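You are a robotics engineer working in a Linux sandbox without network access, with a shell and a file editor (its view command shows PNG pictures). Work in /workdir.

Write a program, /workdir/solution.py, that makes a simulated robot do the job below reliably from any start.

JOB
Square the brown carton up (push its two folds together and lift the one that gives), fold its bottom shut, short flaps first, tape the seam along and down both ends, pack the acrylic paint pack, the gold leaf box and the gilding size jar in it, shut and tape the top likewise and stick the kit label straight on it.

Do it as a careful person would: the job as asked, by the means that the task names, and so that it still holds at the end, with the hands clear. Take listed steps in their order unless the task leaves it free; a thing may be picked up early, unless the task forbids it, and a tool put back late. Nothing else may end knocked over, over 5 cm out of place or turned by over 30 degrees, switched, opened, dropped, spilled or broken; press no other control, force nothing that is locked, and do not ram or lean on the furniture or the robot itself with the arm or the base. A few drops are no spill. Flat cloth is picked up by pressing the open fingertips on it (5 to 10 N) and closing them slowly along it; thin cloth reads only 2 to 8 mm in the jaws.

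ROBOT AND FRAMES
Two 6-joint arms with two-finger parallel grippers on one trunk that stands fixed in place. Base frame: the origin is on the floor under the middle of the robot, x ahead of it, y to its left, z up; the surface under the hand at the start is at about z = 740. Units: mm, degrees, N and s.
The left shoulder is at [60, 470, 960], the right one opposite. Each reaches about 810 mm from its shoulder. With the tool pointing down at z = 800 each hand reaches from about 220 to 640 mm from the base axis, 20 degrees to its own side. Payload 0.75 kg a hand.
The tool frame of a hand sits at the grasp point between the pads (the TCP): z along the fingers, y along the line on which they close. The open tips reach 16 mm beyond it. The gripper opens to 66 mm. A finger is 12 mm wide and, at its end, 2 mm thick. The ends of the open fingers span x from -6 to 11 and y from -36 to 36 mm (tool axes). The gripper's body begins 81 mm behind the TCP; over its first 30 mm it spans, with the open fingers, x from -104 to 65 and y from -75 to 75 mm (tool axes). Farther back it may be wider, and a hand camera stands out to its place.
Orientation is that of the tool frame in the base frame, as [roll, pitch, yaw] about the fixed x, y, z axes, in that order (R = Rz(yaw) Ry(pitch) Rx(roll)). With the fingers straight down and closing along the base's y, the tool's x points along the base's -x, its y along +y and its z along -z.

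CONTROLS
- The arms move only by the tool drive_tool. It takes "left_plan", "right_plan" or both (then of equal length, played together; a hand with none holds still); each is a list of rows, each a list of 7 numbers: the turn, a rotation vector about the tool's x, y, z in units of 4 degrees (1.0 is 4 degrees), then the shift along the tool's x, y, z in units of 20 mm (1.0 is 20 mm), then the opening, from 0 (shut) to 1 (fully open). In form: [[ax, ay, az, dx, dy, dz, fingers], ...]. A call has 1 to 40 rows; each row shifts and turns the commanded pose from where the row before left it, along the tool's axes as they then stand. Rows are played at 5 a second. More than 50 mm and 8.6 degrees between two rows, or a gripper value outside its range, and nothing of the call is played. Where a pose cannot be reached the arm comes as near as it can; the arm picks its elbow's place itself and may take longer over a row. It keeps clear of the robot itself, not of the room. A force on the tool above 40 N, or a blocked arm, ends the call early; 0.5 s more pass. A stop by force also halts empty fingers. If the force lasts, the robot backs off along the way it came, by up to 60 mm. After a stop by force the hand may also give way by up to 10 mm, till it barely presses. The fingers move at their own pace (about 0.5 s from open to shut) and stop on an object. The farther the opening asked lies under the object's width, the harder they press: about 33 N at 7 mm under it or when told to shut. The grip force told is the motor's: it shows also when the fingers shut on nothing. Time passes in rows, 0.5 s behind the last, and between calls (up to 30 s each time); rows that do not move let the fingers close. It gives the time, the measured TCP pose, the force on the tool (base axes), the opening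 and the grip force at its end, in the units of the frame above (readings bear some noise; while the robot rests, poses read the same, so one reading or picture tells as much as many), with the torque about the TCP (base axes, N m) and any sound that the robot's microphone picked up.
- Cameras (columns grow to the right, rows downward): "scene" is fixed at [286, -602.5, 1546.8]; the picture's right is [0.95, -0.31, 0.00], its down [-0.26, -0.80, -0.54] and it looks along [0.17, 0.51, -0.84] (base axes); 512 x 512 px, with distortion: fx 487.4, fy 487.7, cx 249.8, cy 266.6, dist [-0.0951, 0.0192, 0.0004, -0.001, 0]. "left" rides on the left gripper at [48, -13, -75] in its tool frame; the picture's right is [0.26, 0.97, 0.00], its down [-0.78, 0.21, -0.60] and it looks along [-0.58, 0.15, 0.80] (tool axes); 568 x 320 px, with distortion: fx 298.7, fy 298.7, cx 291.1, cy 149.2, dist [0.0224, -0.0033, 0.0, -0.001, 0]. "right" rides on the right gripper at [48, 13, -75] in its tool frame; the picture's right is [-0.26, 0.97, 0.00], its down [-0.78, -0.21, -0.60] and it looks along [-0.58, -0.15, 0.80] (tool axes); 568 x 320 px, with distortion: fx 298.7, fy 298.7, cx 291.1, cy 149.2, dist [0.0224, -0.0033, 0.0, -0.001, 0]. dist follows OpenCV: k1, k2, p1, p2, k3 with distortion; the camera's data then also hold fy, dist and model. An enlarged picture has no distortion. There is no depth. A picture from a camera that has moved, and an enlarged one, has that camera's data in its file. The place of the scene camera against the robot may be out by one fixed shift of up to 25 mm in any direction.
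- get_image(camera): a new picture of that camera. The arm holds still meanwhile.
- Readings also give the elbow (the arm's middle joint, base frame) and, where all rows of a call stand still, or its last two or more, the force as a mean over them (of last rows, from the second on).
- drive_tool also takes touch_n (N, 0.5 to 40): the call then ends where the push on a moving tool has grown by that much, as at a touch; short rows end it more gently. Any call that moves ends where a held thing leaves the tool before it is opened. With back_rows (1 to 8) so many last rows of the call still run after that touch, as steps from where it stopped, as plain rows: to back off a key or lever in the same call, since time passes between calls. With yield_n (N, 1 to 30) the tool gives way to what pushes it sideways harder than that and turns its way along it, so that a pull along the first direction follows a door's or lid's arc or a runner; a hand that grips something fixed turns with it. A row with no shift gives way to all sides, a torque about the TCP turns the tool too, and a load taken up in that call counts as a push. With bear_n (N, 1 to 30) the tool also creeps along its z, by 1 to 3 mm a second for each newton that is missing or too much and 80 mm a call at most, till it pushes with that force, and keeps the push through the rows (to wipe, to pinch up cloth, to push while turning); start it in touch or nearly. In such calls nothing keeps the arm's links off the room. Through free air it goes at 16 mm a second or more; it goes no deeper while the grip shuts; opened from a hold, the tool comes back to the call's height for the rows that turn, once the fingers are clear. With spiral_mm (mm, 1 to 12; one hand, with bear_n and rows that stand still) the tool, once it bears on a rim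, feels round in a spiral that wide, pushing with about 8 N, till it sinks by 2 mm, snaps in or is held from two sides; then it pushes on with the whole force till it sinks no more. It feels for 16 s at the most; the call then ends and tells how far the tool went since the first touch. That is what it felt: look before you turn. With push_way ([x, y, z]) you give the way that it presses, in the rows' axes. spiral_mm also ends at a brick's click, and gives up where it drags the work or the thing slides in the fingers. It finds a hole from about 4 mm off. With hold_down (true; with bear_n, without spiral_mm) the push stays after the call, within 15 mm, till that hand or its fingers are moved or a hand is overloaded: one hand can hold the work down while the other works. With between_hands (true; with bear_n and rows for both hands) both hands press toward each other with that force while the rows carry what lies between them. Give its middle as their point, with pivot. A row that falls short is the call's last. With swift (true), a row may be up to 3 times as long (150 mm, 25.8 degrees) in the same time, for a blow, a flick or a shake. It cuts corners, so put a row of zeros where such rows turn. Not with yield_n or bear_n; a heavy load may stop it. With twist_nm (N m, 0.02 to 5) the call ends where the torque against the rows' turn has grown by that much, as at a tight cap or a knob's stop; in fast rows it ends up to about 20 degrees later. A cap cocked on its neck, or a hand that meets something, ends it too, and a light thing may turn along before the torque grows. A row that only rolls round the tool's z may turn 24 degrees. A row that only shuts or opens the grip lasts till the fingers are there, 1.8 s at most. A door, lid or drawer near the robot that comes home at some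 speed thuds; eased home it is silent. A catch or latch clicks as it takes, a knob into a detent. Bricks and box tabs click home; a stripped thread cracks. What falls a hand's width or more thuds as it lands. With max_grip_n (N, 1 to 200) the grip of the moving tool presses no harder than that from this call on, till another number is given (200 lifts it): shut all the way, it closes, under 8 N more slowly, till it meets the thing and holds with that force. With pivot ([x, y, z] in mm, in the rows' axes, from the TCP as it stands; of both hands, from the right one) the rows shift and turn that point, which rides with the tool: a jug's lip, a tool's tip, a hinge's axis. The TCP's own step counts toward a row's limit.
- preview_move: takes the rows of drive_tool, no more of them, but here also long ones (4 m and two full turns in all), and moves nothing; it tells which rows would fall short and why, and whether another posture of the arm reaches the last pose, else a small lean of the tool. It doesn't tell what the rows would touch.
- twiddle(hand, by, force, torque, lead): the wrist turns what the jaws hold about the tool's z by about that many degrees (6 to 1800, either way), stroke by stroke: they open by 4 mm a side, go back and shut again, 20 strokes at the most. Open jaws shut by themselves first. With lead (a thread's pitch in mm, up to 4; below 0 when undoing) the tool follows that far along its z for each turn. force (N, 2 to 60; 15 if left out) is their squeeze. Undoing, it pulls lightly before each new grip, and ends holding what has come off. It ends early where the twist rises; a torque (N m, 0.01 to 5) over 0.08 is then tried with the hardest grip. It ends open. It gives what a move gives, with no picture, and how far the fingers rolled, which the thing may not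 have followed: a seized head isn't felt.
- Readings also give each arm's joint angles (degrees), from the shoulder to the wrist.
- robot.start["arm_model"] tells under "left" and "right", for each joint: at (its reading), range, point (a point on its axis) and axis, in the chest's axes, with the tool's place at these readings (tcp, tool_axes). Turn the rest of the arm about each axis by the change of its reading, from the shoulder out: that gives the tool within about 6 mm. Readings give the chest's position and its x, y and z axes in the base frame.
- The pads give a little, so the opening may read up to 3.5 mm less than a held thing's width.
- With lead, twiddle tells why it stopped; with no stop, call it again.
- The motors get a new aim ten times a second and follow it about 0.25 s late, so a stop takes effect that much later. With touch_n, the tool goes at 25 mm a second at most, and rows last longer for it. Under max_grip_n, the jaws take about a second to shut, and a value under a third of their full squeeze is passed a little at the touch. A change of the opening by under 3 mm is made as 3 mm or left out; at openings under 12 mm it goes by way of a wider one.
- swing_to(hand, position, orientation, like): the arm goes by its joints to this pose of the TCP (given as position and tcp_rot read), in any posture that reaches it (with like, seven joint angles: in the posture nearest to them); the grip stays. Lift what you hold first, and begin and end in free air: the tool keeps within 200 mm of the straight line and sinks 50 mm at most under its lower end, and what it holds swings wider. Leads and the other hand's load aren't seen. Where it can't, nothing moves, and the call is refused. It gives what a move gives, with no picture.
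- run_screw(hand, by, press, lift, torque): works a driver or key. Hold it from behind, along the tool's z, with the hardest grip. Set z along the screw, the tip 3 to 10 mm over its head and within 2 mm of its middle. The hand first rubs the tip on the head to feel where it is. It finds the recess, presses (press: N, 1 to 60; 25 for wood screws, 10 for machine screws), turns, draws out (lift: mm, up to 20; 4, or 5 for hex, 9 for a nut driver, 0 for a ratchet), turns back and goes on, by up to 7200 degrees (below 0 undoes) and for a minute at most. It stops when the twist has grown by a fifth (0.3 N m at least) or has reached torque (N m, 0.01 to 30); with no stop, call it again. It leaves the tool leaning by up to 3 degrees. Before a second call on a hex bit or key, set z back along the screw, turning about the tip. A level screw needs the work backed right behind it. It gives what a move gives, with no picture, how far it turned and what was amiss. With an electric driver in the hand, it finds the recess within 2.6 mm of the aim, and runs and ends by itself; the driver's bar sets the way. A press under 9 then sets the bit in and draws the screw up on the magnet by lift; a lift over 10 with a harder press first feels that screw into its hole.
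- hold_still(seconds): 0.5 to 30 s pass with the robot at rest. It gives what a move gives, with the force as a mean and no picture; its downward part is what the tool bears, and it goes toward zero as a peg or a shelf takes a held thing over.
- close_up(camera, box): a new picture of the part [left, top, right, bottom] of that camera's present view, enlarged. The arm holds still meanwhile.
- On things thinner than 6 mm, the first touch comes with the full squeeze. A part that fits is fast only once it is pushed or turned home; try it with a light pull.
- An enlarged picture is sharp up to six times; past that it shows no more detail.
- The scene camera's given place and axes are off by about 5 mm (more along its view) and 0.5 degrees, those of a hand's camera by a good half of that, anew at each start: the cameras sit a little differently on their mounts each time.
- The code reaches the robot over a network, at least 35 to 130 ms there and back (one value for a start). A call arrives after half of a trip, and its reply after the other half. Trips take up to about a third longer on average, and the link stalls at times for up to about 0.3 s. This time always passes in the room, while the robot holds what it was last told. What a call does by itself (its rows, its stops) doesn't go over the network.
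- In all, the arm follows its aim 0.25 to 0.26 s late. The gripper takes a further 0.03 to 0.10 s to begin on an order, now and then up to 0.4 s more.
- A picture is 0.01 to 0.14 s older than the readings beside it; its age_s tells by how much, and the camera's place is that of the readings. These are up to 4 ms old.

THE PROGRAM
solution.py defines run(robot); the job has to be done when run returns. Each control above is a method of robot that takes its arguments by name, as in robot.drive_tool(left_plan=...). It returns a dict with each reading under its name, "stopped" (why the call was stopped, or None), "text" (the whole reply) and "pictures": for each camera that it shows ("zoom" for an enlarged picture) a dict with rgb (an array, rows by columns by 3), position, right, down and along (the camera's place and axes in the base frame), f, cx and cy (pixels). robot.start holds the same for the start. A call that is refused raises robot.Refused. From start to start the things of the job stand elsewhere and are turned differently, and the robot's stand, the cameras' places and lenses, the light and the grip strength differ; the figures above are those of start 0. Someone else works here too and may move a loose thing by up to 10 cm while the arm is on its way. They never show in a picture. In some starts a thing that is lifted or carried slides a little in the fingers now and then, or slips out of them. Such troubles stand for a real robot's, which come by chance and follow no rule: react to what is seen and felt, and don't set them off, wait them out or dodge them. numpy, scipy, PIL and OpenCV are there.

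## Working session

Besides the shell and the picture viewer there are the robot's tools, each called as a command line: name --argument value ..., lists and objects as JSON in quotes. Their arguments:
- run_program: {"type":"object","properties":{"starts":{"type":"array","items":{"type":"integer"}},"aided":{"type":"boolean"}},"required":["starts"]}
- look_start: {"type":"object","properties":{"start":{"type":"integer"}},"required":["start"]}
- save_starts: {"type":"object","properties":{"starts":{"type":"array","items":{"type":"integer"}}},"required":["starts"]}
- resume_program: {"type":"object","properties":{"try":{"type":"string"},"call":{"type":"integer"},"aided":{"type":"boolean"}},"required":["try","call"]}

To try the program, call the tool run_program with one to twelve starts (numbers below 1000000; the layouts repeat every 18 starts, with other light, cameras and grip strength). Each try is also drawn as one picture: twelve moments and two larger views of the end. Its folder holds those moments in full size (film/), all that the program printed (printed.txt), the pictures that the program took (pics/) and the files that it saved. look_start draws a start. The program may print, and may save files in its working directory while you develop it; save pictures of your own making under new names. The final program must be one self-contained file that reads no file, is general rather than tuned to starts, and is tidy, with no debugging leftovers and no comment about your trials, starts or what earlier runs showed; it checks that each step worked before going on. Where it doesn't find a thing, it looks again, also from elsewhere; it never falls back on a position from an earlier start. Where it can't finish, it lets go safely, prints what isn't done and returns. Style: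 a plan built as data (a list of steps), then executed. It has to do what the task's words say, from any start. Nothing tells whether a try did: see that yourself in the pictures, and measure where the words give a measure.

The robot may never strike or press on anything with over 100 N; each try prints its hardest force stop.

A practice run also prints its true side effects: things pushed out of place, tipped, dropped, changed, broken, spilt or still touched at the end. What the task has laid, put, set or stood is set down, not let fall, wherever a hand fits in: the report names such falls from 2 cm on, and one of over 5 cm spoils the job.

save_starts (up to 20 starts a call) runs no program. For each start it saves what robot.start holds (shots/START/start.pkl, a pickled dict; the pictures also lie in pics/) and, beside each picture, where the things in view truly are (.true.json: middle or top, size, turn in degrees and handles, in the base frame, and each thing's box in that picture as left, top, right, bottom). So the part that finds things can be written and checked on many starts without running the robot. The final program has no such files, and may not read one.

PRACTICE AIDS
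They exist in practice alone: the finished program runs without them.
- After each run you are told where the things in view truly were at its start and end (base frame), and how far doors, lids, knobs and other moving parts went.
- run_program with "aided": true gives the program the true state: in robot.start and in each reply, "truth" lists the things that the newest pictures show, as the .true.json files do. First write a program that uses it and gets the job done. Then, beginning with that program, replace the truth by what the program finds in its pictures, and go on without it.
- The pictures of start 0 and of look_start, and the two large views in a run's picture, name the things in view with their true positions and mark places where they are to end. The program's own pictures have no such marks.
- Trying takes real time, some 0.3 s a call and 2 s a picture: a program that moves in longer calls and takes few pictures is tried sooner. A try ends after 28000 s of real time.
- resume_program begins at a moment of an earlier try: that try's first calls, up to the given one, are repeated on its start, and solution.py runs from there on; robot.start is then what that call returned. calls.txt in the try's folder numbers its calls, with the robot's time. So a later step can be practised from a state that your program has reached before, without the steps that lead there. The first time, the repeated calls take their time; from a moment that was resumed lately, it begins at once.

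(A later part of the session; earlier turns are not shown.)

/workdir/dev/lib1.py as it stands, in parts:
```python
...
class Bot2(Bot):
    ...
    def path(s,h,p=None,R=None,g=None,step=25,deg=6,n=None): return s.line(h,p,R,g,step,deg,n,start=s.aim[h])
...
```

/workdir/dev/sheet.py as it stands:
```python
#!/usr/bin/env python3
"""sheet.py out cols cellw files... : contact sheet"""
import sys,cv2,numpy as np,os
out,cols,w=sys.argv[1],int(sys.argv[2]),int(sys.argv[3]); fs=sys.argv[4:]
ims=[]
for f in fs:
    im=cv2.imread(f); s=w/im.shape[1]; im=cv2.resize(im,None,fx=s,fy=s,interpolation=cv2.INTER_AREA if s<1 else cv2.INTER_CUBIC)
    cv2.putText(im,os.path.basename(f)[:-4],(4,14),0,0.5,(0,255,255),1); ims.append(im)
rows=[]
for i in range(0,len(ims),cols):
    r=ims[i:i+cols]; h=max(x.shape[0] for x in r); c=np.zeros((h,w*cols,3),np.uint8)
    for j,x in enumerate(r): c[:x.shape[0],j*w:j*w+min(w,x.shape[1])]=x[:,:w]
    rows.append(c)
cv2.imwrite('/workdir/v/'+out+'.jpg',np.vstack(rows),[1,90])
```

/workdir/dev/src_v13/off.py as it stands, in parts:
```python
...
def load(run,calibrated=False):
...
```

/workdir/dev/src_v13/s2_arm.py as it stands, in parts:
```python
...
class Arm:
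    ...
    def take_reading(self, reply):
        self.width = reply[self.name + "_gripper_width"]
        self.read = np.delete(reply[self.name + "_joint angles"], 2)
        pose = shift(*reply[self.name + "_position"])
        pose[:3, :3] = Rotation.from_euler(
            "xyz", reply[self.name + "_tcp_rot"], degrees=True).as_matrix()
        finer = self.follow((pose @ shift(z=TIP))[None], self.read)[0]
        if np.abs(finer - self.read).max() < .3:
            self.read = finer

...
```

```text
truly, at the start (base frame, mm): brown carton middle [460.0, -175.0, 742.0], turned -90.0 degrees; acrylic paint pack middle [579.0, 152.0, 754.0], turned -165.0 degrees; brown carton inside top [415.0, -175.0, 818.0], turned -90.0 degrees; gold leaf box middle [447.0, 45.0, 756.0], turned -19.0 degrees; gilding size jar middle [299.0, 116.0, 760.0], turned -87.0 degrees; kit label middle [555.0, 40.0, 815.0], turned -90.0 degrees; brown carton left bottom flap middle [375.0, -145.0, 748.0], turned to 0.0 degrees (shut 90.0, open 0.0); brown carton front bottom flap middle [371.0, -175.0, 742.0], turned to 0.0 degrees (shut 90.0, open 0.0); label feeder middle [581.0, 40.0, 777.0], turned -90.0 degrees; brown carton left wall middle [460.0, -145.0, 748.0], turned to 2.0 degrees (shut 90.0, open 0.0); brown carton back bottom flap middle [371.0, -325.0, 751.0], turned to 0.0 degrees (shut 90.0, open 0.0); brown carton right bottom flap middle [375.0, -355.0, 744.0], turned to -0.0 degrees (shut 90.0, open 0.0); brown carton back wall middle [460.0, -325.0, 751.0], turned to 178.0 degrees (shut 90.0, open 0.0); brown carton left top flap middle [545.0, -145.0, 748.0], turned to 0.0 degrees (shut 90.0, open 0.0); brown carton right wall middle [460.0, -355.0, 744.0],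 turned to 2.0 degrees (shut 90.0, open 0.0); brown carton front top flap middle [549.0, -175.0, 742.0], turned to 0.0 degrees (shut 90.0, open 0.0)
truly, at the end (base frame, mm): brown carton middle [429.0, -119.0, 792.0], turned -59.0 degrees; kit label middle [338.0, -174.0, 845.0], turned -149.0 degrees; red tape gun middle [481.0, -563.0, 769.0], turned 8.0 degrees; brown carton right top flap middle [399.0, -221.0, 839.0], turned to 89.9 degrees (shut 90.0, open 0.0); brown carton right wall middle [420.0, -253.0, 792.0], turned to 87.6 degrees (shut 90.0, open 0.0); brown carton back top flap middle [333.0, -184.0, 843.0], turned to 90.2 degrees (shut 90.0, open 0.0); brown carton back wall middle [301.0, -203.0, 792.0], turned to 92.4 degrees (shut 90.0, open 0.0)
truly, parts that move: brown carton left bottom flap turns from 90 (shut) to 0 (open) degrees: 0 at the start, 0 to 122.3 on the way, 89.7 at the end; brown carton front bottom flap turns from 90 (shut) to 0 (open) degrees: 0 at the start, -0.2 to 90.3 on the way, 90 at the end; brown carton left wall turns from 90 (shut) to 0 (open) degrees: 2 at the start, 2 to 135 on the way, 87.6 at the end; brown carton back bottom flap turns from 90 (shut) to 0 (open) degrees: 0 at the start, 0 to 90.3 on the way, 90 at the end; brown carton right bottom flap turns from 90 (shut) to 0 (open) degrees: -0 at the start, -0 to 125 on the way, 89.7 at the end; brown carton back wall turns from 90 (shut) to 0 (open) degrees: 178 at the start, 45 to 178 on the way, 92.4 at the end; brown carton left top flap turns from 90 (shut) to 0 (open) degrees: 0 at the start, -59.7 to 120.8 on the way, 89.9 at the end; brown carton right wall turns from 90 (shut) to 0 (open) degrees: 2 at the start, 2 to 135 on the way, 87.6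 at the end
Setback at 'pack the acrylic paint pack': the hand does not get round the acrylic paint pack

start 2029: the program ran to its end; ended at 1569 s after 766 calls; force stops 0; side effects: none; picture: runs/114_start2029/film.png
truly, at the start (base frame, mm): brown carton middle [410.0, -125.0, 742.0], turned -90.0 degrees; acrylic paint pack middle [320.0, 199.0, 754.0], turned 149.0 degrees; brown carton inside top [365.0, -125.0, 818.0], turned -90.0 degrees; gold leaf box middle [301.0, 39.0, 756.0], turned 50.0 degrees; gilding size jar middle [423.0, 211.0, 760.0], turned 166.0 degrees; kit label middle [505.0, 90.0, 815.0], turned -90.0 degrees; brown carton left wall middle [410.0, -95.0, 748.0], turned to 2.0 degrees (shut 90.0, open 0.0); brown carton left bottom flap middle [325.0, -95.0, 748.0], turned to 0.0 degrees (shut 90.0, open 0.0); brown carton front bottom flap middle [321.0, -125.0, 742.0], turned to 0.0 degrees (shut 90.0, open 0.0); brown carton left top flap middle [495.0, -95.0, 748.0], turned to 0.0 degrees (shut 90.0, open 0.0); brown carton front top flap middle [499.0, -125.0, 742.0], turned to 0.0 degrees (shut 90.0, open 0.0); brown carton back wall middle [410.0, -275.0, 751.0], turned to 178.0 degrees (shut 90.0, open 0.0); brown carton back bottom flap middle [321.0, -275.0, 751.0], turned to 0.0 degrees (shut 90.0, open 0.0); brown carton back top flap middle [499.0, -275.0, 751.0], turned to 0.0 degrees (shut 90.0, open 0.0); label feeder middle [531.0, 90.0, 777.0], turned -90.0 degrees; leaflet middle [759.0, -230.0, 873.0], turned -90.0 degrees
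truly, at the end (base frame, mm): brown carton middle [434.0, -121.0, 792.0], turned -57.0 degrees; kit label middle [344.0, -186.0, 845.0], turned -147.0 degrees; brown carton back top flap middle [340.0, -189.0, 843.0], turned to 90.2 degrees (shut 90.0, open 0.0); brown carton right wall middle [429.0, -255.0, 792.0], turned to 87.5 degrees (shut 90.0, open 0.0); red tape gun middle [436.0, -517.0, 769.0], turned 8.0 degrees; brown carton front top flap middle [402.0, -142.0, 843.0], turned to 90.2 degrees (shut 90.0, open 0.0); brown carton back wall middle [308.0, -210.0, 792.0], turned to 92.5 degrees (shut 90.0, open 0.0); brown carton left top flap middle [335.0, -107.0, 839.0], turned to 89.9 degrees (shut 90.0, open 0.0)
truly, parts that move: brown carton left wall turns from 90 (shut) to 0 (open) degrees: 2 at the start, 2 to 132.5 on the way, 87.5 at the end; brown carton left bottom flap turns from 90 (shut) to 0 (open) degrees: 0 at the start, 0 to 119.2 on the way, 89.7 at the end; brown carton front bottom flap turns from 90 (shut) to 0 (open) degrees: 0 at the start, 0 to 90.3 on the way, 90 at the end; brown carton left top flap turns from 90 (shut) to 0 (open) degrees: 0 at the start, -61.7 to 119.1 on the way, 89.9 at the end; brown carton front top flap turns from 90 (shut) to 0 (open) degrees: 0 at the start, -56.8 to 90.3 on the way, 90.2 at the end; brown carton back wall turns from 90 (shut) to 0 (open) degrees: 178 at the start, 47.5 to 178 on the way, 92.5 at the end; brown carton back bottom flap turns from 90 (shut) to 0 (open) degrees: 0 at the start, -1.7 to 90.3 on the way, 90 at the end; brown carton back top flap turns from 90 (shut) to 0 (open) degrees: 0 at the start, -63.2 to 90.3 on the way, 90.2 at the end

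start 2030: the program ran to its end; ended at 1636 s after 801 calls; force stops 0; side effects: none; picture: runs/114_start2030/film.png
truly, at the start (base frame, mm): brown carton middle [390.0, -251.0, 742.0], turned -95.0 degrees; acrylic paint pack middle [460.0, -21.0, 754.0], turned 67.0 degrees; brown carton inside top [345.0, -247.0, 818.0], turned -95.0 degrees; gold leaf box middle [324.0, 27.0, 756.0], turned 105.0 degrees; gilding size jar middle [377.0, 176.0, 760.0], turned -17.0 degrees; kit label middle [579.0, -43.0, 815.0], turned -94.0 degrees; brown carton back wall middle [378.0, -400.0, 751.0], turned to 178.0 degrees (shut 90.0, open 0.0); brown carton back top flap middle [467.0, -407.0, 751.0], turned to 0.0 degrees (shut 90.0, open 0.0); brown carton right wall middle [376.0, -430.0, 744.0], turned to 2.0 degrees (shut 90.0, open 0.0); brown carton back bottom flap middle [289.0, -393.0, 751.0], turned to 0.0 degrees (shut 90.0, open 0.0); brown carton left wall middle [392.0, -221.0, 748.0], turned to 2.0 degrees (shut 90.0, open 0.0); brown carton right top flap middle [460.0, -437.0, 744.0], turned to -0.0 degrees (shut 90.0, open 0.0); brown carton front top flap middle [478.0, -258.0, 742.0], turned to 0.0 degrees (shut 90.0, open 0.0); brown carton left top flap middle [477.0, -227.0, 748.0], turned to 0.0 degrees (shut 90.0, open 0.0); brown carton right bottom flap middle [291.0, -423.0, 744.0], turned to -0.0 degrees (shut 90.0, open 0.0); brown carton front bottom flap middle [301.0, -244.0, 742.0], turned to 0.0 degrees (shut 90.0, open 0.0)
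truly, at the end (base frame, mm): brown carton middle [428.0, -117.0, 792.0], turned -56.0 degrees; kit label middle [343.0, -180.0, 845.0], turned -146.0 degrees; brown carton right top flap middle [403.0, -220.0, 839.0], turned to 89.9 degrees (shut 90.0, open 0.0); brown carton back top flap middle [336.0, -187.0, 843.0], turned to 90.2 degrees (shut 90.0, open 0.0); brown carton right wall middle [425.0, -251.0, 792.0], turned to 87.5 degrees (shut 90.0, open 0.0); brown carton front top flap middle [396.0, -138.0, 843.0], turned to 90.2 degrees (shut 90.0, open 0.0); brown carton back wall middle [304.0, -208.0, 792.0], turned to 92.5 degrees (shut 90.0, open 0.0); brown carton left top flap middle [329.0, -104.0, 839.0], turned to 89.9 degrees (shut 90.0, open 0.0); red tape gun middle [530.0, -621.0, 769.0], turned -1.0 degrees
truly, parts that move: brown carton back wall turns from 90 (shut) to 0 (open) degrees: 178 at the start, 48 to 178 on the way, 92.5 at the end; brown carton back top flap turns from 90 (shut) to 0 (open) degrees: 0 at the start, -62.6 to 90.3 on the way, 90.2 at the end; brown carton right wall turns from 90 (shut) to 0 (open) degrees: 2 at the start, 2 to 132 on the way, 87.5 at the end; brown carton back bottom flap turns from 90 (shut) to 0 (open) degrees: 0 at the start, -0.5 to 90.3 on the way, 90 at the end; brown carton left wall turns from 90 (shut) to 0 (open) degrees: 2 at the start, 2 to 132 on the way, 87.5 at the end; brown carton right top flap turns from 90 (shut) to 0 (open) degrees: -0 at the start, -66.3 to 126.4 on the way, 89.9 at the end; brown carton front top flap turns from 90 (shut) to 0 (open) degrees: 0 at the start, -59.9 to 90.3 on the way, 90.2 at the end; brown carton left top flap turns from 90 (shut) to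 0 (open) degrees: 0 at the start, -62.7 to 97.3 on the way, 89.9 at the end

start 2031: the program ran to its end; ended at 1563 s after 815 calls; force stops 0; side effects: none; picture: runs/114_start2031/film.png
truly, at the start (base frame, mm): brown carton middle [460.0, -175.0, 742.0], turned -90.0 degrees; acrylic paint pack middle [411.0, 192.0, 754.0], turned -115.0 degrees; brown carton inside top [415.0, -175.0, 818.0], turned -90.0 degrees; gold leaf box middle [341.0, 61.0, 756.0], turned 150.0 degrees; gilding size jar middle [450.0, 48.0, 760.0], turned -143.0 degrees; kit label middle [555.0, 40.0, 815.0], turned -90.0 degrees; brown carton left bottom flap middle [375.0, -145.0, 748.0], turned to 0.0 degrees (shut 90.0, open 0.0); brown carton front bottom flap middle [371.0, -175.0, 742.0], turned to 0.0 degrees (shut 90.0, open 0.0); label feeder middle [581.0, 40.0, 777.0], turned -90.0 degrees; brown carton left wall middle [460.0, -145.0, 748.0], turned to 2.0 degrees (shut 90.0, open 0.0); brown carton back bottom flap middle [371.0, -325.0, 751.0], turned to 0.0 degrees (shut 90.0, open 0.0); brown carton right bottom flap middle [375.0, -355.0, 744.0], turned to -0.0 degrees (shut 90.0, open 0.0); brown carton back wall middle [460.0, -325.0, 751.0], turned to 178.0 degrees (shut 90.0, open 0.0); brown carton left top flap middle [545.0, -145.0, 748.0], turned to 0.0 degrees (shut 90.0, open 0.0); brown carton front top flap middle [549.0, -175.0, 742.0], turned to 0.0 degrees (shut 90.0, open 0.0); brown carton right wall middle [460.0, -355.0, 744.0], turned to 2.0 degrees (shut 90.0, open 0.0)
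truly, at the end (base frame, mm): brown carton middle [429.0, -115.0, 792.0], turned -57.0 degrees; kit label middle [342.0, -176.0, 845.0], turned -147.0 degrees; red tape gun middle [490.0, -565.0, 769.0], turned 10.0 degrees; brown carton right top flap middle [403.0, -218.0, 839.0], turned to 89.9 degrees (shut 90.0, open 0.0); brown carton right wall middle [425.0, -249.0, 792.0], turned to 87.5 degrees (shut 90.0, open 0.0); brown carton back top flap middle [336.0, -184.0, 843.0], turned to 90.2 degrees (shut 90.0, open 0.0); brown carton back wall middle [304.0, -205.0, 792.0], turned to 92.5 degrees (shut 90.0, open 0.0)
truly, parts that move: brown carton left bottom flap turns from 90 (shut) to 0 (open) degrees: 0 at the start, 0 to 122.7 on the way, 89.7 at the end; brown carton front bottom flap turns from 90 (shut) to 0 (open) degrees: 0 at the start, -0.1 to 90.3 on the way, 90 at the end; brown carton left wall turns from 90 (shut) to 0 (open) degrees: 2 at the start, 2 to 135 on the way, 87.5 at the end; brown carton back bottom flap turns from 90 (shut) to 0 (open) degrees: 0 at the start, 0 to 90.3 on the way, 90 at the end; brown carton right bottom flap turns from 90 (shut) to 0 (open) degrees: -0 at the start, -0 to 125.2 on the way, 89.7 at the end; brown carton back wall turns from 90 (shut) to 0 (open) degrees: 178 at the start, 45 to 178 on the way, 92.5 at the end; brown carton left top flap turns from 90 (shut) to 0 (open) degrees: 0 at the start, -60.1 to 122.3 on the way, 89.9 at the end; brown carton front top flap turns from 90 (shut) to 0 (open) degrees: 0 at the start, -58.3 to 90.3 on the way, 90.2 at the end

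start 2033: the program ran to its end; ended at 1579 s after 790 calls; force stops 0; side effects: none; picture: runs/114_start2033/film.png
truly, at the start (base frame, mm): brown carton middle [343.0, -105.0, 742.0], turned -66.0 degrees; acrylic paint pack middle [489.0, 272.0, 754.0], turned -168.0 degrees; brown carton inside top [303.0, -123.0, 818.0], turned -66.0 degrees; gold leaf box middle [292.0, 84.0, 756.0], turned -106.0 degrees; gilding size jar middle [425.0, 126.0, 760.0], turned -41.0 degrees; kit label middle [535.0, 144.0, 815.0], turned -100.0 degrees; brown carton left wall middle [331.0, -77.0, 748.0], turned to 2.0 degrees (shut 90.0, open 0.0); brown carton left bottom flap middle [253.0, -112.0, 748.0], turned to 0.0 degrees (shut 90.0, open 0.0); brown carton front bottom flap middle [262.0, -141.0, 742.0], turned to 0.0 degrees (shut 90.0, open 0.0); brown carton left top flap middle [408.0, -42.0, 748.0], turned to 0.0 degrees (shut 90.0, open 0.0); brown carton front top flap middle [424.0, -68.0, 742.0], turned to 0.0 degrees (shut 90.0, open 0.0); brown carton back wall middle [405.0, -241.0, 751.0], turned to 178.0 degrees (shut 90.0, open 0.0); brown carton back bottom flap middle [324.0, -278.0, 751.0], turned to 0.0 degrees (shut 90.0, open 0.0); brown carton back top flap middle [486.0, -204.0, 751.0], turned to 0.0 degrees (shut 90.0, open 0.0); brown carton right wall middle [418.0, -269.0, 744.0], turned to 2.0 degrees (shut 90.0, open 0.0); brown carton right bottom flap middle [340.0, -304.0, 744.0], turned to -0.0 degrees (shut 90.0, open 0.0)
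truly, at the end (base frame, mm): brown carton middle [428.0, -115.0, 792.0], turned -55.0 degrees; kit label middle [342.0, -182.0, 845.0], turned -145.0 degrees; red tape gun middle [455.0, -492.0, 769.0], turned 10.0 degrees; brown carton right top flap middle [406.0, -219.0, 839.0], turned to 89.9 degrees (shut 90.0, open 0.0); brown carton back top flap middle [338.0, -187.0, 843.0], turned to 90.2 degrees (shut 90.0, open 0.0); brown carton right wall middle [429.0, -249.0, 792.0], turned to 87.4 degrees (shut 90.0, open 0.0); brown carton back wall middle [306.0, -209.0, 792.0], turned to 92.6 degrees (shut 90.0, open 0.0)
truly, parts that move: brown carton left wall turns from 90 (shut) to 0 (open) degrees: 2 at the start, 2 to 132.7 on the way, 87.4 at the end; brown carton left bottom flap turns from 90 (shut) to 0 (open) degrees: 0 at the start, 0 to 121.1 on the way, 89.7 at the end; brown carton front bottom flap turns from 90 (shut) to 0 (open) degrees: 0 at the start, 0 to 90.3 on the way, 90 at the end; brown carton left top flap turns from 90 (shut) to 0 (open) degrees: 0 at the start, -59.6 to 118.6 on the way, 89.9 at the end; brown carton front top flap turns from 90 (shut) to 0 (open) degrees: 0 at the start, -63.8 to 90.3 on the way, 90.2 at the end; brown carton back wall turns from 90 (shut) to 0 (open) degrees: 178 at the start, 47.3 to 178 on the way, 92.6 at the end; brown carton back bottom flap turns from 90 (shut) to 0 (open) degrees: 0 at the start, 0 to 90.3 on the way, 90 at the end; brown carton back top flap turns from 90 (shut) to 0 (open) degrees: 0 at the start, -62.4 to 90.3 on the way, 90.2 at the end
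```

```bash
cd /workdir; ls runs/114_start2025; ls runs/114_start2025/pics | wc -l; head -3 runs/114_start2025/calls.txt | cut -c1-250; grep -n "max_grip" runs/114_start2025/calls.txt | cut -c1-160 | head -40
```

```text
calls.txt
film
film.png
pics
printed.txt
solution.py
700
1 0.9 s swing_to
2 1.7 s swing_to
3 4.5 s drive_tool
```

View /workdir/runs/114_start2025/film.png

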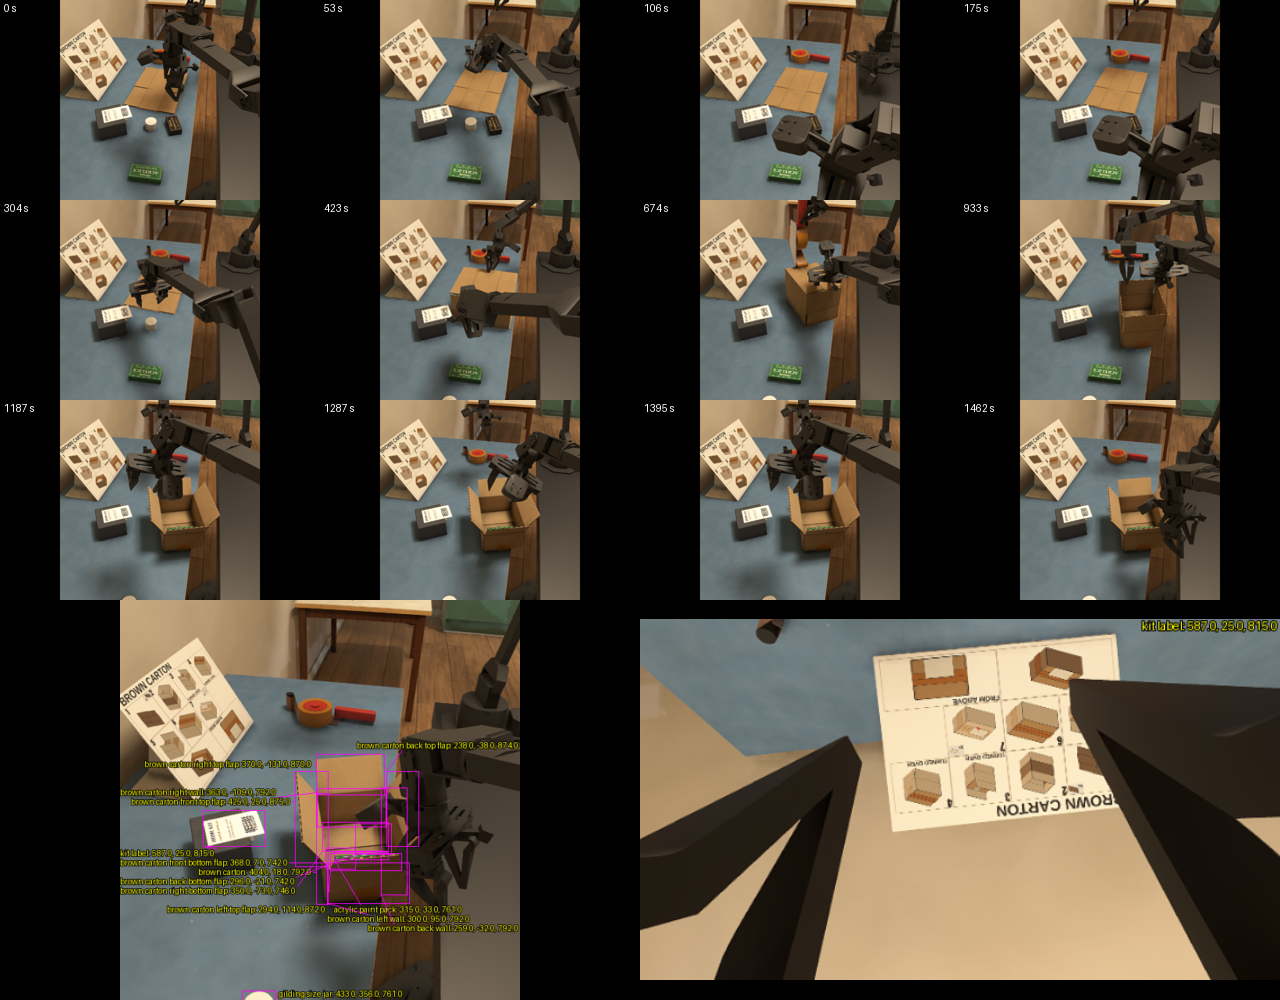

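```bash
cd /workdir; cat runs/114_start2025/pics/000_left.json | cut -c1-600; cat > /tmp/seen.py <<'E'
import sys,glob,json,numpy as np,cv2,os
run=sys.argv[1]; P=np.array(eval(sys.argv[2]),float); lo,hi=(int(a) for a in sys.argv[3:5]); cams=sys.argv[5].split(',') if len(sys.argv)>5 else ['left','right']
out=[]
for f in sorted(glob.glob(f'/workdir/runs/{run}/pics/*.json')):
    n=int(os.path.basename(f).split('_')[0]); cam=os.path.basename(f).split('_')[1][:-5]
    if not lo<=n<=hi or cam not in cams: continue
    d=json.load(open(f)); d=d.get('camera',d) if isinstance(d.get('camera'),dict) else d
    if 'position' not in d: continue
    v=P-d['position']; z=v@d['along']; fx=d.get('f',d.get('fx'))
    if z<=0: continue
    u=d['cx']+fx*(v@d['right'])/z; w=d['cy']+fx*(v@d['down'])/z
    im=cv2.imread(f[:-5]+'.png'); H,W=im.shape[:2]
    if not(0<u<W and 0<w<H): continue
    r=int(fx*110/z); im=cv2.copyMakeBorder(im,r,r,r,r,0); c=cv2.resize(im[int(w):int(w)+2*r,int(u):int(u)+2*r],(230,230),interpolation=cv2.INTER_AREA)
    cv2.putText(c,f'{n} {cam}',(4,16),0,.55,(0,255,255),1); out.append(c)
out=out[:40]; print(len(out))
while len(out)%8: out.append(np.zeros_like(out[0]))
cv2.imwrite('/workdir/v/a.jpg',np.vstack([np.hstack(out[i:i+8]) for i in range(0,len(out),8)]),[1,88])
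E
python /tmp/seen.py 114_start2025 '(328,380,760)' 60 560 left,zoom
```

```text
{"position": [298.6, 58.6, 1075.7], "right": [-0.2515, 0.9676, 0.0221], "down": [0.7848, 0.1905, 0.5898], "along": [0.5664, 0.1657, -0.8073], "f": 298.7, "cx": 291.1, "cy": 149.2, "fy": 298.7, "dist": [0.0224, -0.0033, 0.0, -0.001, 0], "model": "radial", "age_s": 0.114}
5
```

View /workdir/v/a.jpg

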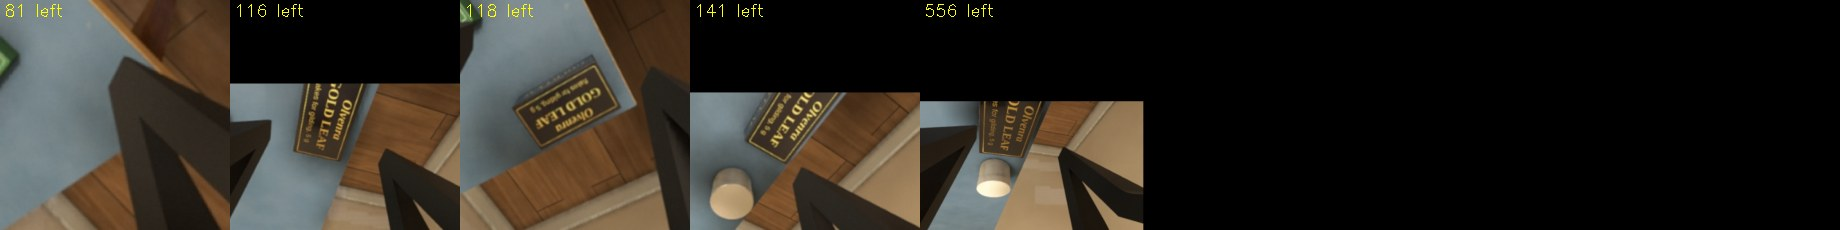

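```bash
cd /workdir; sed -n 535,660p runs/114_start2025/calls.txt | awk '{printf "%s:%s ", $1, substr($4,1,5)}'; echo; ls runs/114_start2025/pics/*png | awk -F/ '{n=substr($4,1,3)+0; if(n>=545&&n<=640) printf "%s ",$4}'; python dev/sheet.py a 5 380 $(ls runs/114_start2025/pics/*_left.png | awk -F/ '{n=substr($4,1,3)+0; if(n>=545&&n<=640) print}' | head -25)
```

```text
535:drive 536:close 537:get_i 538:drive 539:drive 540:drive 541:drive 542:drive 543:close 544:get_i 545:drive 546:drive 547:drive 548:drive 549:close 550:close 551:close 552:close 553:close 554:drive 555:get_i 556:close 557:get_i 558:drive 559:get_i 560:drive 561:get_i 562:close 563:drive 564:close 565:drive 566:get_i 567:close 568:drive 569:close 570:get_i 571:drive 572:drive 573:close 574:get_i 575:drive 576:drive 577:drive 578:drive 579:close 580:close 581:close 582:close 583:close 584:drive 585:get_i 586:close 587:get_i 588:drive 589:get_i 590:drive 591:get_i 592:close 593:drive 594:close 595:drive 596:get_i 597:close 598:drive 599:get_i 600:drive 601:get_i 602:drive 603:get_i 604:drive 605:get_i 606:get_i 607:drive 608:get_i 609:close 610:drive 611:get_i 612:drive 613:get_i 614:drive 615:get_i 616:drive 617:get_i 618:get_i 619:drive 620:get_i 621:drive 622:close 623:drive 624:get_i 625:drive 626:get_i 627:drive 628:get_i 629:drive 630:get_i 631:get_i 632:drive 633:get_i 634:drive 635:close 636:drive 637:drive 638:close 639:get_i 640:close 641:get_i 642:close 643:get_i 644:drive 645:get_i 646:drive 647:get_i 648:close 649:close 650:get_i 651:get_i 652:close 653:get_i 654:get_i 655:drive 656:get_i 657:close 658:get_i 659:get_i 660:drive 
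545_right.png 546_zoom.png 548_left.png 551_zoom.png 552_left.png 555_zoom.png 556_left.png 561_zoom.png 562_zoom.png 563_zoom.png 564_zoom.png 565_zoom.png 567_left.png 568_zoom.png 569_left.png 571_left.png 573_right.png 574_zoom.png 576_zoom.png 578_left.png 579_zoom.png 582_zoom.png 583_left.png 589_zoom.png 590_left.png 595_zoom.png 596_zoom.png 597_zoom.png 598_zoom.png 599_zoom.png 601_left.png 602_zoom.png 603_left.png 605_left.png 607_right.png 608_zoom.png 610_zoom.png 612_left.png 613_zoom.png 615_zoom.png 616_left.png 619_zoom.png 620_left.png 626_zoom.png 627_zoom.png 628_zoom.png 629_zoom.png 630_zoom.png 632_left.png 633_zoom.png 634_left.png 636_left.png 638_right.png 639_zoom.png 
```

View /workdir/v/a.jpg

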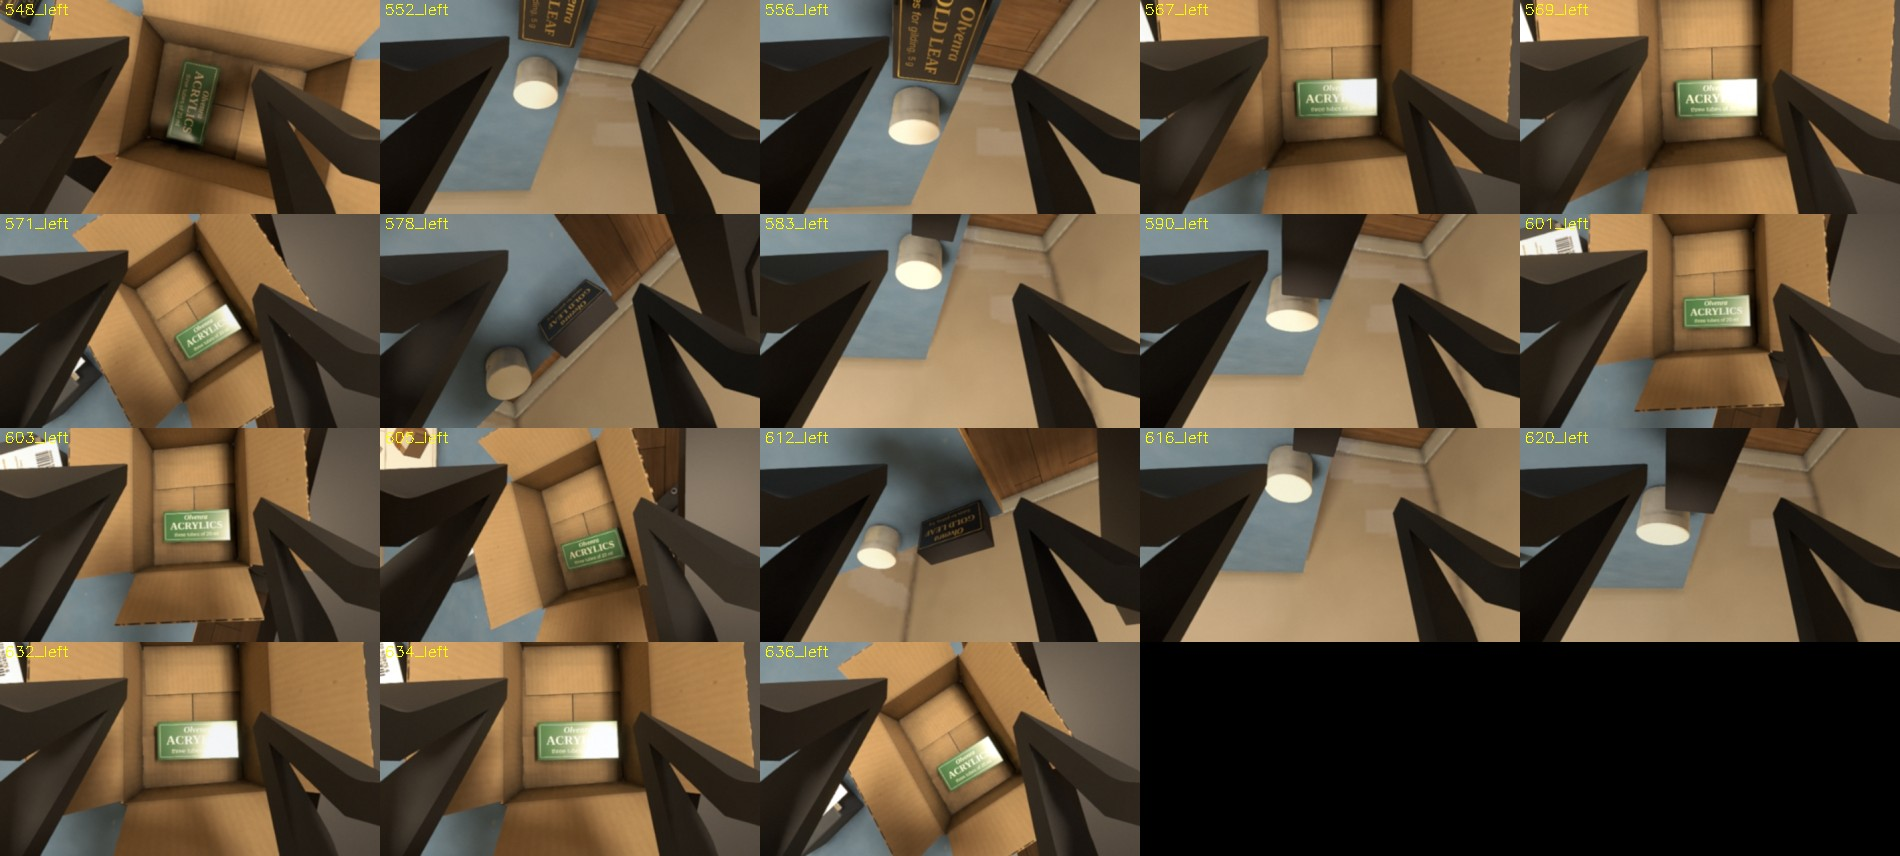

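```bash
cd /workdir; cat src/s4_1pic.py
```

```text
# ---------------------------------------------------------------------------- pictures

# Ranges of warmth (red over blue), greenness and lightness: logarithms, less the table's.
COLOURS = {"table": ((-1, .2), (-.11, .11), (-1.1, .35)),
           "card": ((.66, 4), (-.15, .7), (-1.7, 2)),
           "green": ((-1, .8), (.11, 2), (-3, 2)),
           "glossy": ((-1, 4), (-2, 2), (-5, 4)),
           "pale": ((-1, .72), (-.12, .12), (-.6, 3)),
           "white": ((-1, .56), (-.12, .12), (-.1, 3)),
           "red": ((.4, 4), (-2, -.2), (-3, 2)),
           "orange": ((1.2, 4), (-.2, 2), (-3, 2))}
COLOUR_BLUR = np.float32((.12, .06, .2))
TONES = np.array([(1, 0, -1), (-.5, 1, -.5), (0, 1, 0)], np.float32)


def tones_of(rgb):
    """Warmth, greenness and lightness; a red that is cut off is estimated from green and blue."""
    logs = np.log(cv2.GaussianBlur(rgb.astype(np.float32), (0, 0), .8) + 6)
    red, green, blue = np.moveaxis(logs, -1, 0)
    red[:] = np.where(rgb[..., 0] < 250, red, np.maximum(red, green + .6 * (green - blue)))
    return logs @ TONES.T


class Camera:
    def __init__(self, name, arm, shot):
        self.name, self.arm = name, arm
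        self.error = np.zeros(6)        # shift and turn from where it is said to be
        self.mount = np.eye(4) if arm is None else invert(arm.hand(arm.read)) @ said_pose(shot)
        tones = tones_of(shot["rgb"]).reshape(-1, 3)
        lit = tones[tones[:, 2] > np.percentile(tones[:, 2], 30)]
        self.table_tone = np.median(lit[lit[:, 0] < np.percentile(lit[:, 0], 3) + .15], 0)


def said_pose(shot):
    pose = shift(*shot["position"])
    axes = np.transpose([shot["right"], shot["down"], shot["along"]])
    pose[:3, :3] = Rotation.from_matrix(axes).as_matrix()
    return pose


class Picture:
    """A picture without distortion, in which the robot's own body counts as hidden."""

    def __init__(self, camera, shot, body):
        self.camera, self.said = camera, said_pose(shot)
        self.read = camera.arm.read.copy() if camera.arm else None
        self.lens = np.array([(shot["f"], 0, shot["cx"]),
                              (0, shot.get("fy", shot["f"]), shot["cy"]), (0, 0, 1)])
        straighten = partial(cv2.undistort, cameraMatrix=self.lens,
                             distCoeffs=vec(*shot.get("dist", [0] * 5)))
        self.tones = tones_of(straighten(shot["rgb"])) - camera.table_tone
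        self.masks = {}
        shown = np.ones(self.tones.shape[:2], np.uint8)
        for x, y, z, radius in place_balls(invert(self.pose), body):
            if z > radius + 15:
                size = shot["f"] * (radius + 4 + z / 60) * math.hypot(x, y, z) / z ** 2
                cv2.circle(shown, self.pixels(vec(x, y, z)).round().astype(int), int(size), 0, -1)
        unlike_robot = ("table", "card", "green") + ("white",) * bool(camera.arm)
        coloured, gaudy = (sum(self.mask(colour) / 255 for colour in colours)
                           for colours in (unlike_robot, ("red", "orange")))
        shown |= (coloured > .5) & (self.tones[..., 2] > -.8) | (gaudy > .9)
        shown = cv2.morphologyEx(shown, cv2.MORPH_CLOSE, np.ones((5, 5), np.uint8))
        shown &= straighten(np.full_like(shown, 255)) // 255
        self.shown = 255 * cv2.erode(shown, np.ones((5, 5), np.uint8), borderValue=0)

    @property
    def pose(self):
        arm = self.camera.arm
        said = arm.hand(self.read + arm.offsets) @ self.camera.mount if arm else self.said
        return said @ nudge(self.camera.error)

    def pixels(self, points):
        """Where points, given in the camera's frame, show."""
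        return (points / np.maximum(points[..., 2:], 1)) @ self.lens[:2].T

    def mask(self, colour):
        """For each pixel, from 0 to 255, how surely it has that colour."""
        if colour not in self.masks:
            low, high = np.float32(COLOURS[colour]).T
            within = np.minimum(self.tones - low, high - self.tones) / COLOUR_BLUR
            most = 255 if colour == "table" else 255 - self.mask("table")
            self.masks[colour] = np.rint(np.clip(.5 + within.min(-1), 0, 1) * most).astype(np.uint8)
        return self.masks[colour]

    def sample(self, layer, points):
        """Values of a layer at rows of points, given in the camera's frame; a mask's are from 0 to 1."""
        values = cv2.remap(layer, self.pixels(points).astype(np.float32), None, cv2.INTER_LINEAR)
        return values / np.float32(255) if layer.dtype == np.uint8 else values

    def values(self, layer, points):
        """A layer's value at each of the points; NaN where it is hidden."""
        rows = place(invert(self.pose), points.reshape(-1, 3)).reshape(len(points), -1, 3)
        shown = (self.sample(self.shown, rows) > .9) & (rows[..., 2] > 20)
        return np.where(shown, self.sample(layer, rows), np.nan).reshape(points.shape[:-1])

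    def shares(self, colour, points):
        return self.values(self.mask(colour), points)

    def warmth(self, points):
        return self.values(self.tones[..., 0].copy(), points)

    def find_edges(self, colour, points, normals, reach):
        """Along each normal: how far away the colour ends, if it ends there, and if that shows."""
        def line(offsets):
            return points[:, None] + offsets[..., None] * normals[:, None]

        steps, window = np.linspace(-reach, reach, 41), np.linspace(-4, 4, 17)
        pixel = points[:, 2:] / self.lens[0, 0]
        shown = self.sample(self.shown, line(steps))
        sure = self.sample(self.mask(colour), line(steps))
        offsets = steps[np.cumsum((sure - .5) * shown, 1).argmax(1)]
        for _ in range(2):
            near = line(offsets[:, None] + pixel * window)
            tones = self.sample(self.tones, near) * (1, 1.5, .3)
            outer = tones[:, -3:].mean(1)
            step = tones[:, :3].mean(1) - outer
            mix = np.einsum("nij,nj->ni", tones - outer[:, None], step / (step ** 2).sum(1)[:, None].clip(1e-3))
            offsets = offsets + (mix.clip(0, 1).mean(1) - .5) * 8.5 * pixel[:, 0]
        sure = self.sample(self.mask(colour), near)
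        found = (sure[:, :4].mean(1) - sure[:, -4:].mean(1) > .4) & (self.sample(self.shown, near).min(1) > .9)
        return offsets, found, shown[:, 20] > .9


# ---------------------------------------------------------------------------- outlines

SURE, PLAIN = .62, .76      # share of an outline that must match, and that leaves no need to look on
ENDLESS_TABLE = box_between((-5e3, -5e3, TABLE - 20), (5e3, 5e3, TABLE), "table")
# The surround for a thing whose colours stand out against any background.
BACKDROP = [Box(shift(*side * axis), np.full(3, 15e3), "table") for axis in np.eye(3) for side in (2e4, -2e4)]


def stretched(box):
    """The matrix that stretches the unit box to this one."""
    return box.pose * np.r_[box.half, 1]


@cache
def unit_prism(is_round):
    """Face normals, and first and last points of the edges, of the unit box or cylinder."""
    sides = 24 if is_round else 4
    angles = np.arange(sides) * 360 / sides
    ring = np.c_[cos(angles), sin(angles), np.zeros(sides)]
    corners = place(rot_z(180 / sides), ring) / cos(180 / sides)
    following = np.roll(corners, 1, 0)
    return (np.vstack([ring, Z, -Z]), np.vstack([corners + Z, corners - Z, corners - Z]),
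            np.vstack([following + Z, following - Z, corners + Z]))


def first_hits(boxes, eye, points):
    """For the rays from the eye through the points: the box met first (or -1), and how far on."""
    depths = []
    for box in boxes:
        faces, inward = unit_prism(box.is_round)[0], invert(stretched(box))
        start = place(inward, eye)
        rates = (place(inward, points) - start) @ faces.T + 1e-12
        crossings = (1 - faces @ start) / rates
        enter = np.where(rates < 0, crossings, -np.inf).max(1)
        leave = np.where(rates > 0, crossings, np.inf).min(1)
        depths.append(np.where((enter < leave) & (enter > 0), enter, np.inf))
    return np.where(np.isfinite(np.min(depths, 0)), np.argmin(depths, 0), -1), np.min(depths, 0)


class Outline(NamedTuple):
    """Spots at which a colour ends, each fixed on one of the boxes."""
    owners: np.ndarray
    spots: np.ndarray
    normals: np.ndarray
    colours: np.ndarray

    def on(self, boxes):
        frames = np.array([stretched(box) for box in boxes])[self.owners]
        return np.einsum("nij,nj->ni", frames[:, :3, :3], self.spots) + origin(frames)

    def only(self, keep):
        return Outline(*(column[keep] for column in self))


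def outline_of(boxes, eye, width, others, spacing=8):
    """The outline as seen from the eye, where the colour and its surround are `width` wide.

    Only the table among the other boxes counts as a surround, and no other colour may lie behind.
    """
    columns = []
    for index, box in enumerate(boxes):
        _, firsts, lasts = unit_prism(box.is_round)
        runs = (lasts - firsts) * box.half
        counts = np.round(np.linalg.norm(runs, axis=1) / spacing + .4 * box.is_round).astype(int)
        edges = np.repeat(np.arange(len(runs)), counts)
        shares = (np.arange(len(edges)) - (np.cumsum(counts) - counts)[edges] + .5) / counts[edges]
        spots = firsts[edges] + shares[:, None] * (lasts - firsts)[edges]
        points = place(stretched(box), spots)
        normals = unit(np.cross(runs[edges] @ box.pose[:3, :3].T, points - eye))
        normals *= np.sign(((points - origin(box.pose)) * normals).sum(1))[:, None]
        columns.append((np.full(len(edges), index), spots, normals, np.full(len(edges), box.colour)))
    outline = Outline(*map(np.concatenate, zip(*columns)))
    outline = outline.only(outline.colours != "")
    colours = np.array([box.colour for box in boxes + others] + [""])
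    for offset in (.3, -.5, width / 2, width, -width / 2):
        hits, depths = first_hits(boxes + others, eye, outline.on(boxes) + offset * outline.normals)
        own, same = (hits >= 0) & (hits < len(boxes)), colours[hits] == outline.colours
        surround = (colours[hits] == "table") | own & ~same & (depths > .97)
        outline = outline.only(own & same if offset < 0 else surround)
    behind, _ = first_hits(others, eye, outline.on(boxes) - width / 2 * outline.normals)
    return outline.only(np.isin(colours[len(boxes):][behind], ("", "table")))


class Fit(NamedTuple):
    values: np.ndarray
    matched: int        # spots of the outline that were found where they should be
    shown: int          # spots that were in view
    doubt: float        # of the first two values

    @property
    def share(self):
        return (self.matched + 2) / (self.shown + 4)

    @property
    def score(self):
        return 2 * self.matched - self.shown

    @property
    def sure(self):
        return self.share > SURE and self.doubt < 2.2

    @property
    def plain(self):
        return self.share > PLAIN and self.doubt < 1.3


def fit(pictures, sketch, spread, reaches, others):
    """Values for which the boxes of `sketch(values)` match their outlines in the pictures.

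    `spread` says how far each value may be expected to lie from zero.
    """
    free, values = np.flatnonzero(spread), np.zeros(len(spread))
    for reach in reaches:
        trials = []
        for change in [*np.eye(len(spread))[free] * .1, 0]:
            trials.append((sketch(values + change), [invert(picture.pose) for picture in pictures]))
        boxes = trials[-1][0]
        slopes, offsets, shown = [np.zeros((0, len(free)))], [[]], 0
        for i, picture in enumerate(pictures):
            outline = outline_of(boxes, origin(picture.pose), max(reach, 4), others)
            for colour in set(outline.colours):
                own = outline.only(outline.colours == colour)
                points = np.array([place(views[i], own.on(varied)) for varied, views in trials])
                normals = own.normals @ picture.pose[:3, :3]
                offset, found, visible = picture.find_edges(colour, points[-1], normals, reach)
                slopes.append(((points[:-1] - points[-1]) * normals).sum(-1).T[found] * 10)
                offsets.append(offset[found])
                shown += visible.sum()
        slopes, offsets = np.vstack(slopes), np.concatenate(offsets)
        step, misses = np.zeros(len(free)), offsets
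        for scale in np.geomspace(reach, max(reach / 4, 1), 8):
            weights = 1 / (1 + (misses / scale) ** 2) ** 2 / max(reach, 3) ** 2
            doubts = np.linalg.inv((slopes.T * weights) @ slopes + np.diag(spread[free] ** -2.0))
            step = doubts @ ((slopes.T * weights) @ offsets - values[free] / spread[free] ** 2)
            misses = offsets - slopes @ step
        values[free] += step
    return Fit(values, int((np.abs(misses) < 3).sum()), int(shown),
               math.sqrt(np.linalg.norm(doubts[:2, :2], 2)))


class Silhouette:
    """Where pictures show card or bare table round a point, in front of nothing but the table."""
    STEP = 6.0

    def __init__(self, pictures, point, radius, table, *others):
        xs, ys = (np.arange(8 - half, half - 8, self.STEP) for half in table.half[:2])
        self.grid = place(table.pose, np.stack(np.meshgrid(xs, ys, table.half[2]), -1)[:, :, 0])
        self.views = []
        for picture in pictures:
            eye = origin(picture.pose)
            card, bare = (picture.shares(colour, self.grid) > .8 for colour in ("card", "table"))
            near = np.linalg.norm(np.cross(unit(self.grid - eye), point - eye), axis=-1) < radius
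            counts = (card | bare) & near
            counts[counts] = first_hits([table, *others], eye, self.grid[counts])[0] == 0
            self.views.append((eye, counts, card[counts]))

    def misfit(self, boxes):
        """The area, in square mm, in which boxes of card disagree with it; slivers do not count."""
        area = 0
        for eye, counts, card in self.views:
            wrong = np.zeros(counts.shape, np.uint8)
            wrong[counts] = (first_hits(boxes, eye, self.grid[counts])[0] >= 0) != card
            area += cv2.erode(wrong, np.ones((3, 3), np.uint8)).sum() * self.STEP ** 2
        return area


def search(pictures, boxes, others, low, high, turns, grain, count=4):
    """The likeliest motions along the table that bring the boxes onto their outlines.

    The first box's middle is tried between `low` and `high`, turned by up to `turns` either way.
    """
    pivot = origin(boxes[0].pose)
    spots = np.stack(np.meshgrid(*(np.arange(a, b + 1, grain) for a, b in zip(low, high)), pivot[2:]), -1)
    spots = spots.reshape(-1, 3)
    spots = spots[gaps(as_balls(spots[:, None]), [box for box in others if box.colour != "table"]) > 12]
    patches = spots[:, None] + grain * np.array([NOWHERE, X, -X, Y, -Y])
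    shares = np.array([picture.shares(boxes[0].colour, patches) for picture in pictures])
    visible = np.isfinite(shares).any(-1)
    likely = ((shares > .5).sum(-1) > 1).sum(0) > visible.sum(0) * .5
    spots, visible = spots[likely], visible[:, likely]
    if not len(spots):
        return []
    radius = max(np.linalg.norm(box.dots(1e3)[:, :2] - pivot[:2], axis=1).max() for box in boxes)
    angles = np.linspace(-turns, turns, 1 + 2 * math.ceil(math.radians(turns) * radius / grain))
    cells, scores = np.unique(spots // 150, axis=0, return_inverse=True)[1], np.zeros((len(angles), len(spots)))
    for (i, angle), cell in itertools.product(enumerate(angles), set(cells)):
        group = spots[cells == cell]
        turned = [box.moved(shift(*group.mean(0)) @ rot_z(angle) @ shift(*-pivot)) for box in boxes]
        contrasts = [np.zeros((len(group), 0))]
        for picture in itertools.compress(pictures, visible[:, cells == cell].any(1)):
            outline = outline_of(turned, origin(picture.pose), 2 * grain, [ENDLESS_TABLE], 2 * grain)
            for colour in set(outline.colours):
                own = outline.only(outline.colours == colour)
                points = own.on(turned) + (group - group.mean(0))[:, None]
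                contrasts.append(picture.shares(colour, points - grain * own.normals)
                                 - picture.shares(colour, points + grain * own.normals))
        contrasts = np.hstack(contrasts)
        scores[i, cells == cell] = np.nansum(contrasts, 1) / (np.isfinite(contrasts).sum(1) + 15)
    motions = []
    while len(motions) < count and scores.max() > .15:
        i, j = np.unravel_index(scores.argmax(), scores.shape)
        motions.append(shift(*spots[j]) @ rot_z(angles[i]) @ shift(*-pivot))
        scores[np.ix_(np.abs(angles - angles[i]) < 25, np.linalg.norm(spots - spots[j], axis=1) < 3 * grain)] = 0
    return motions
```

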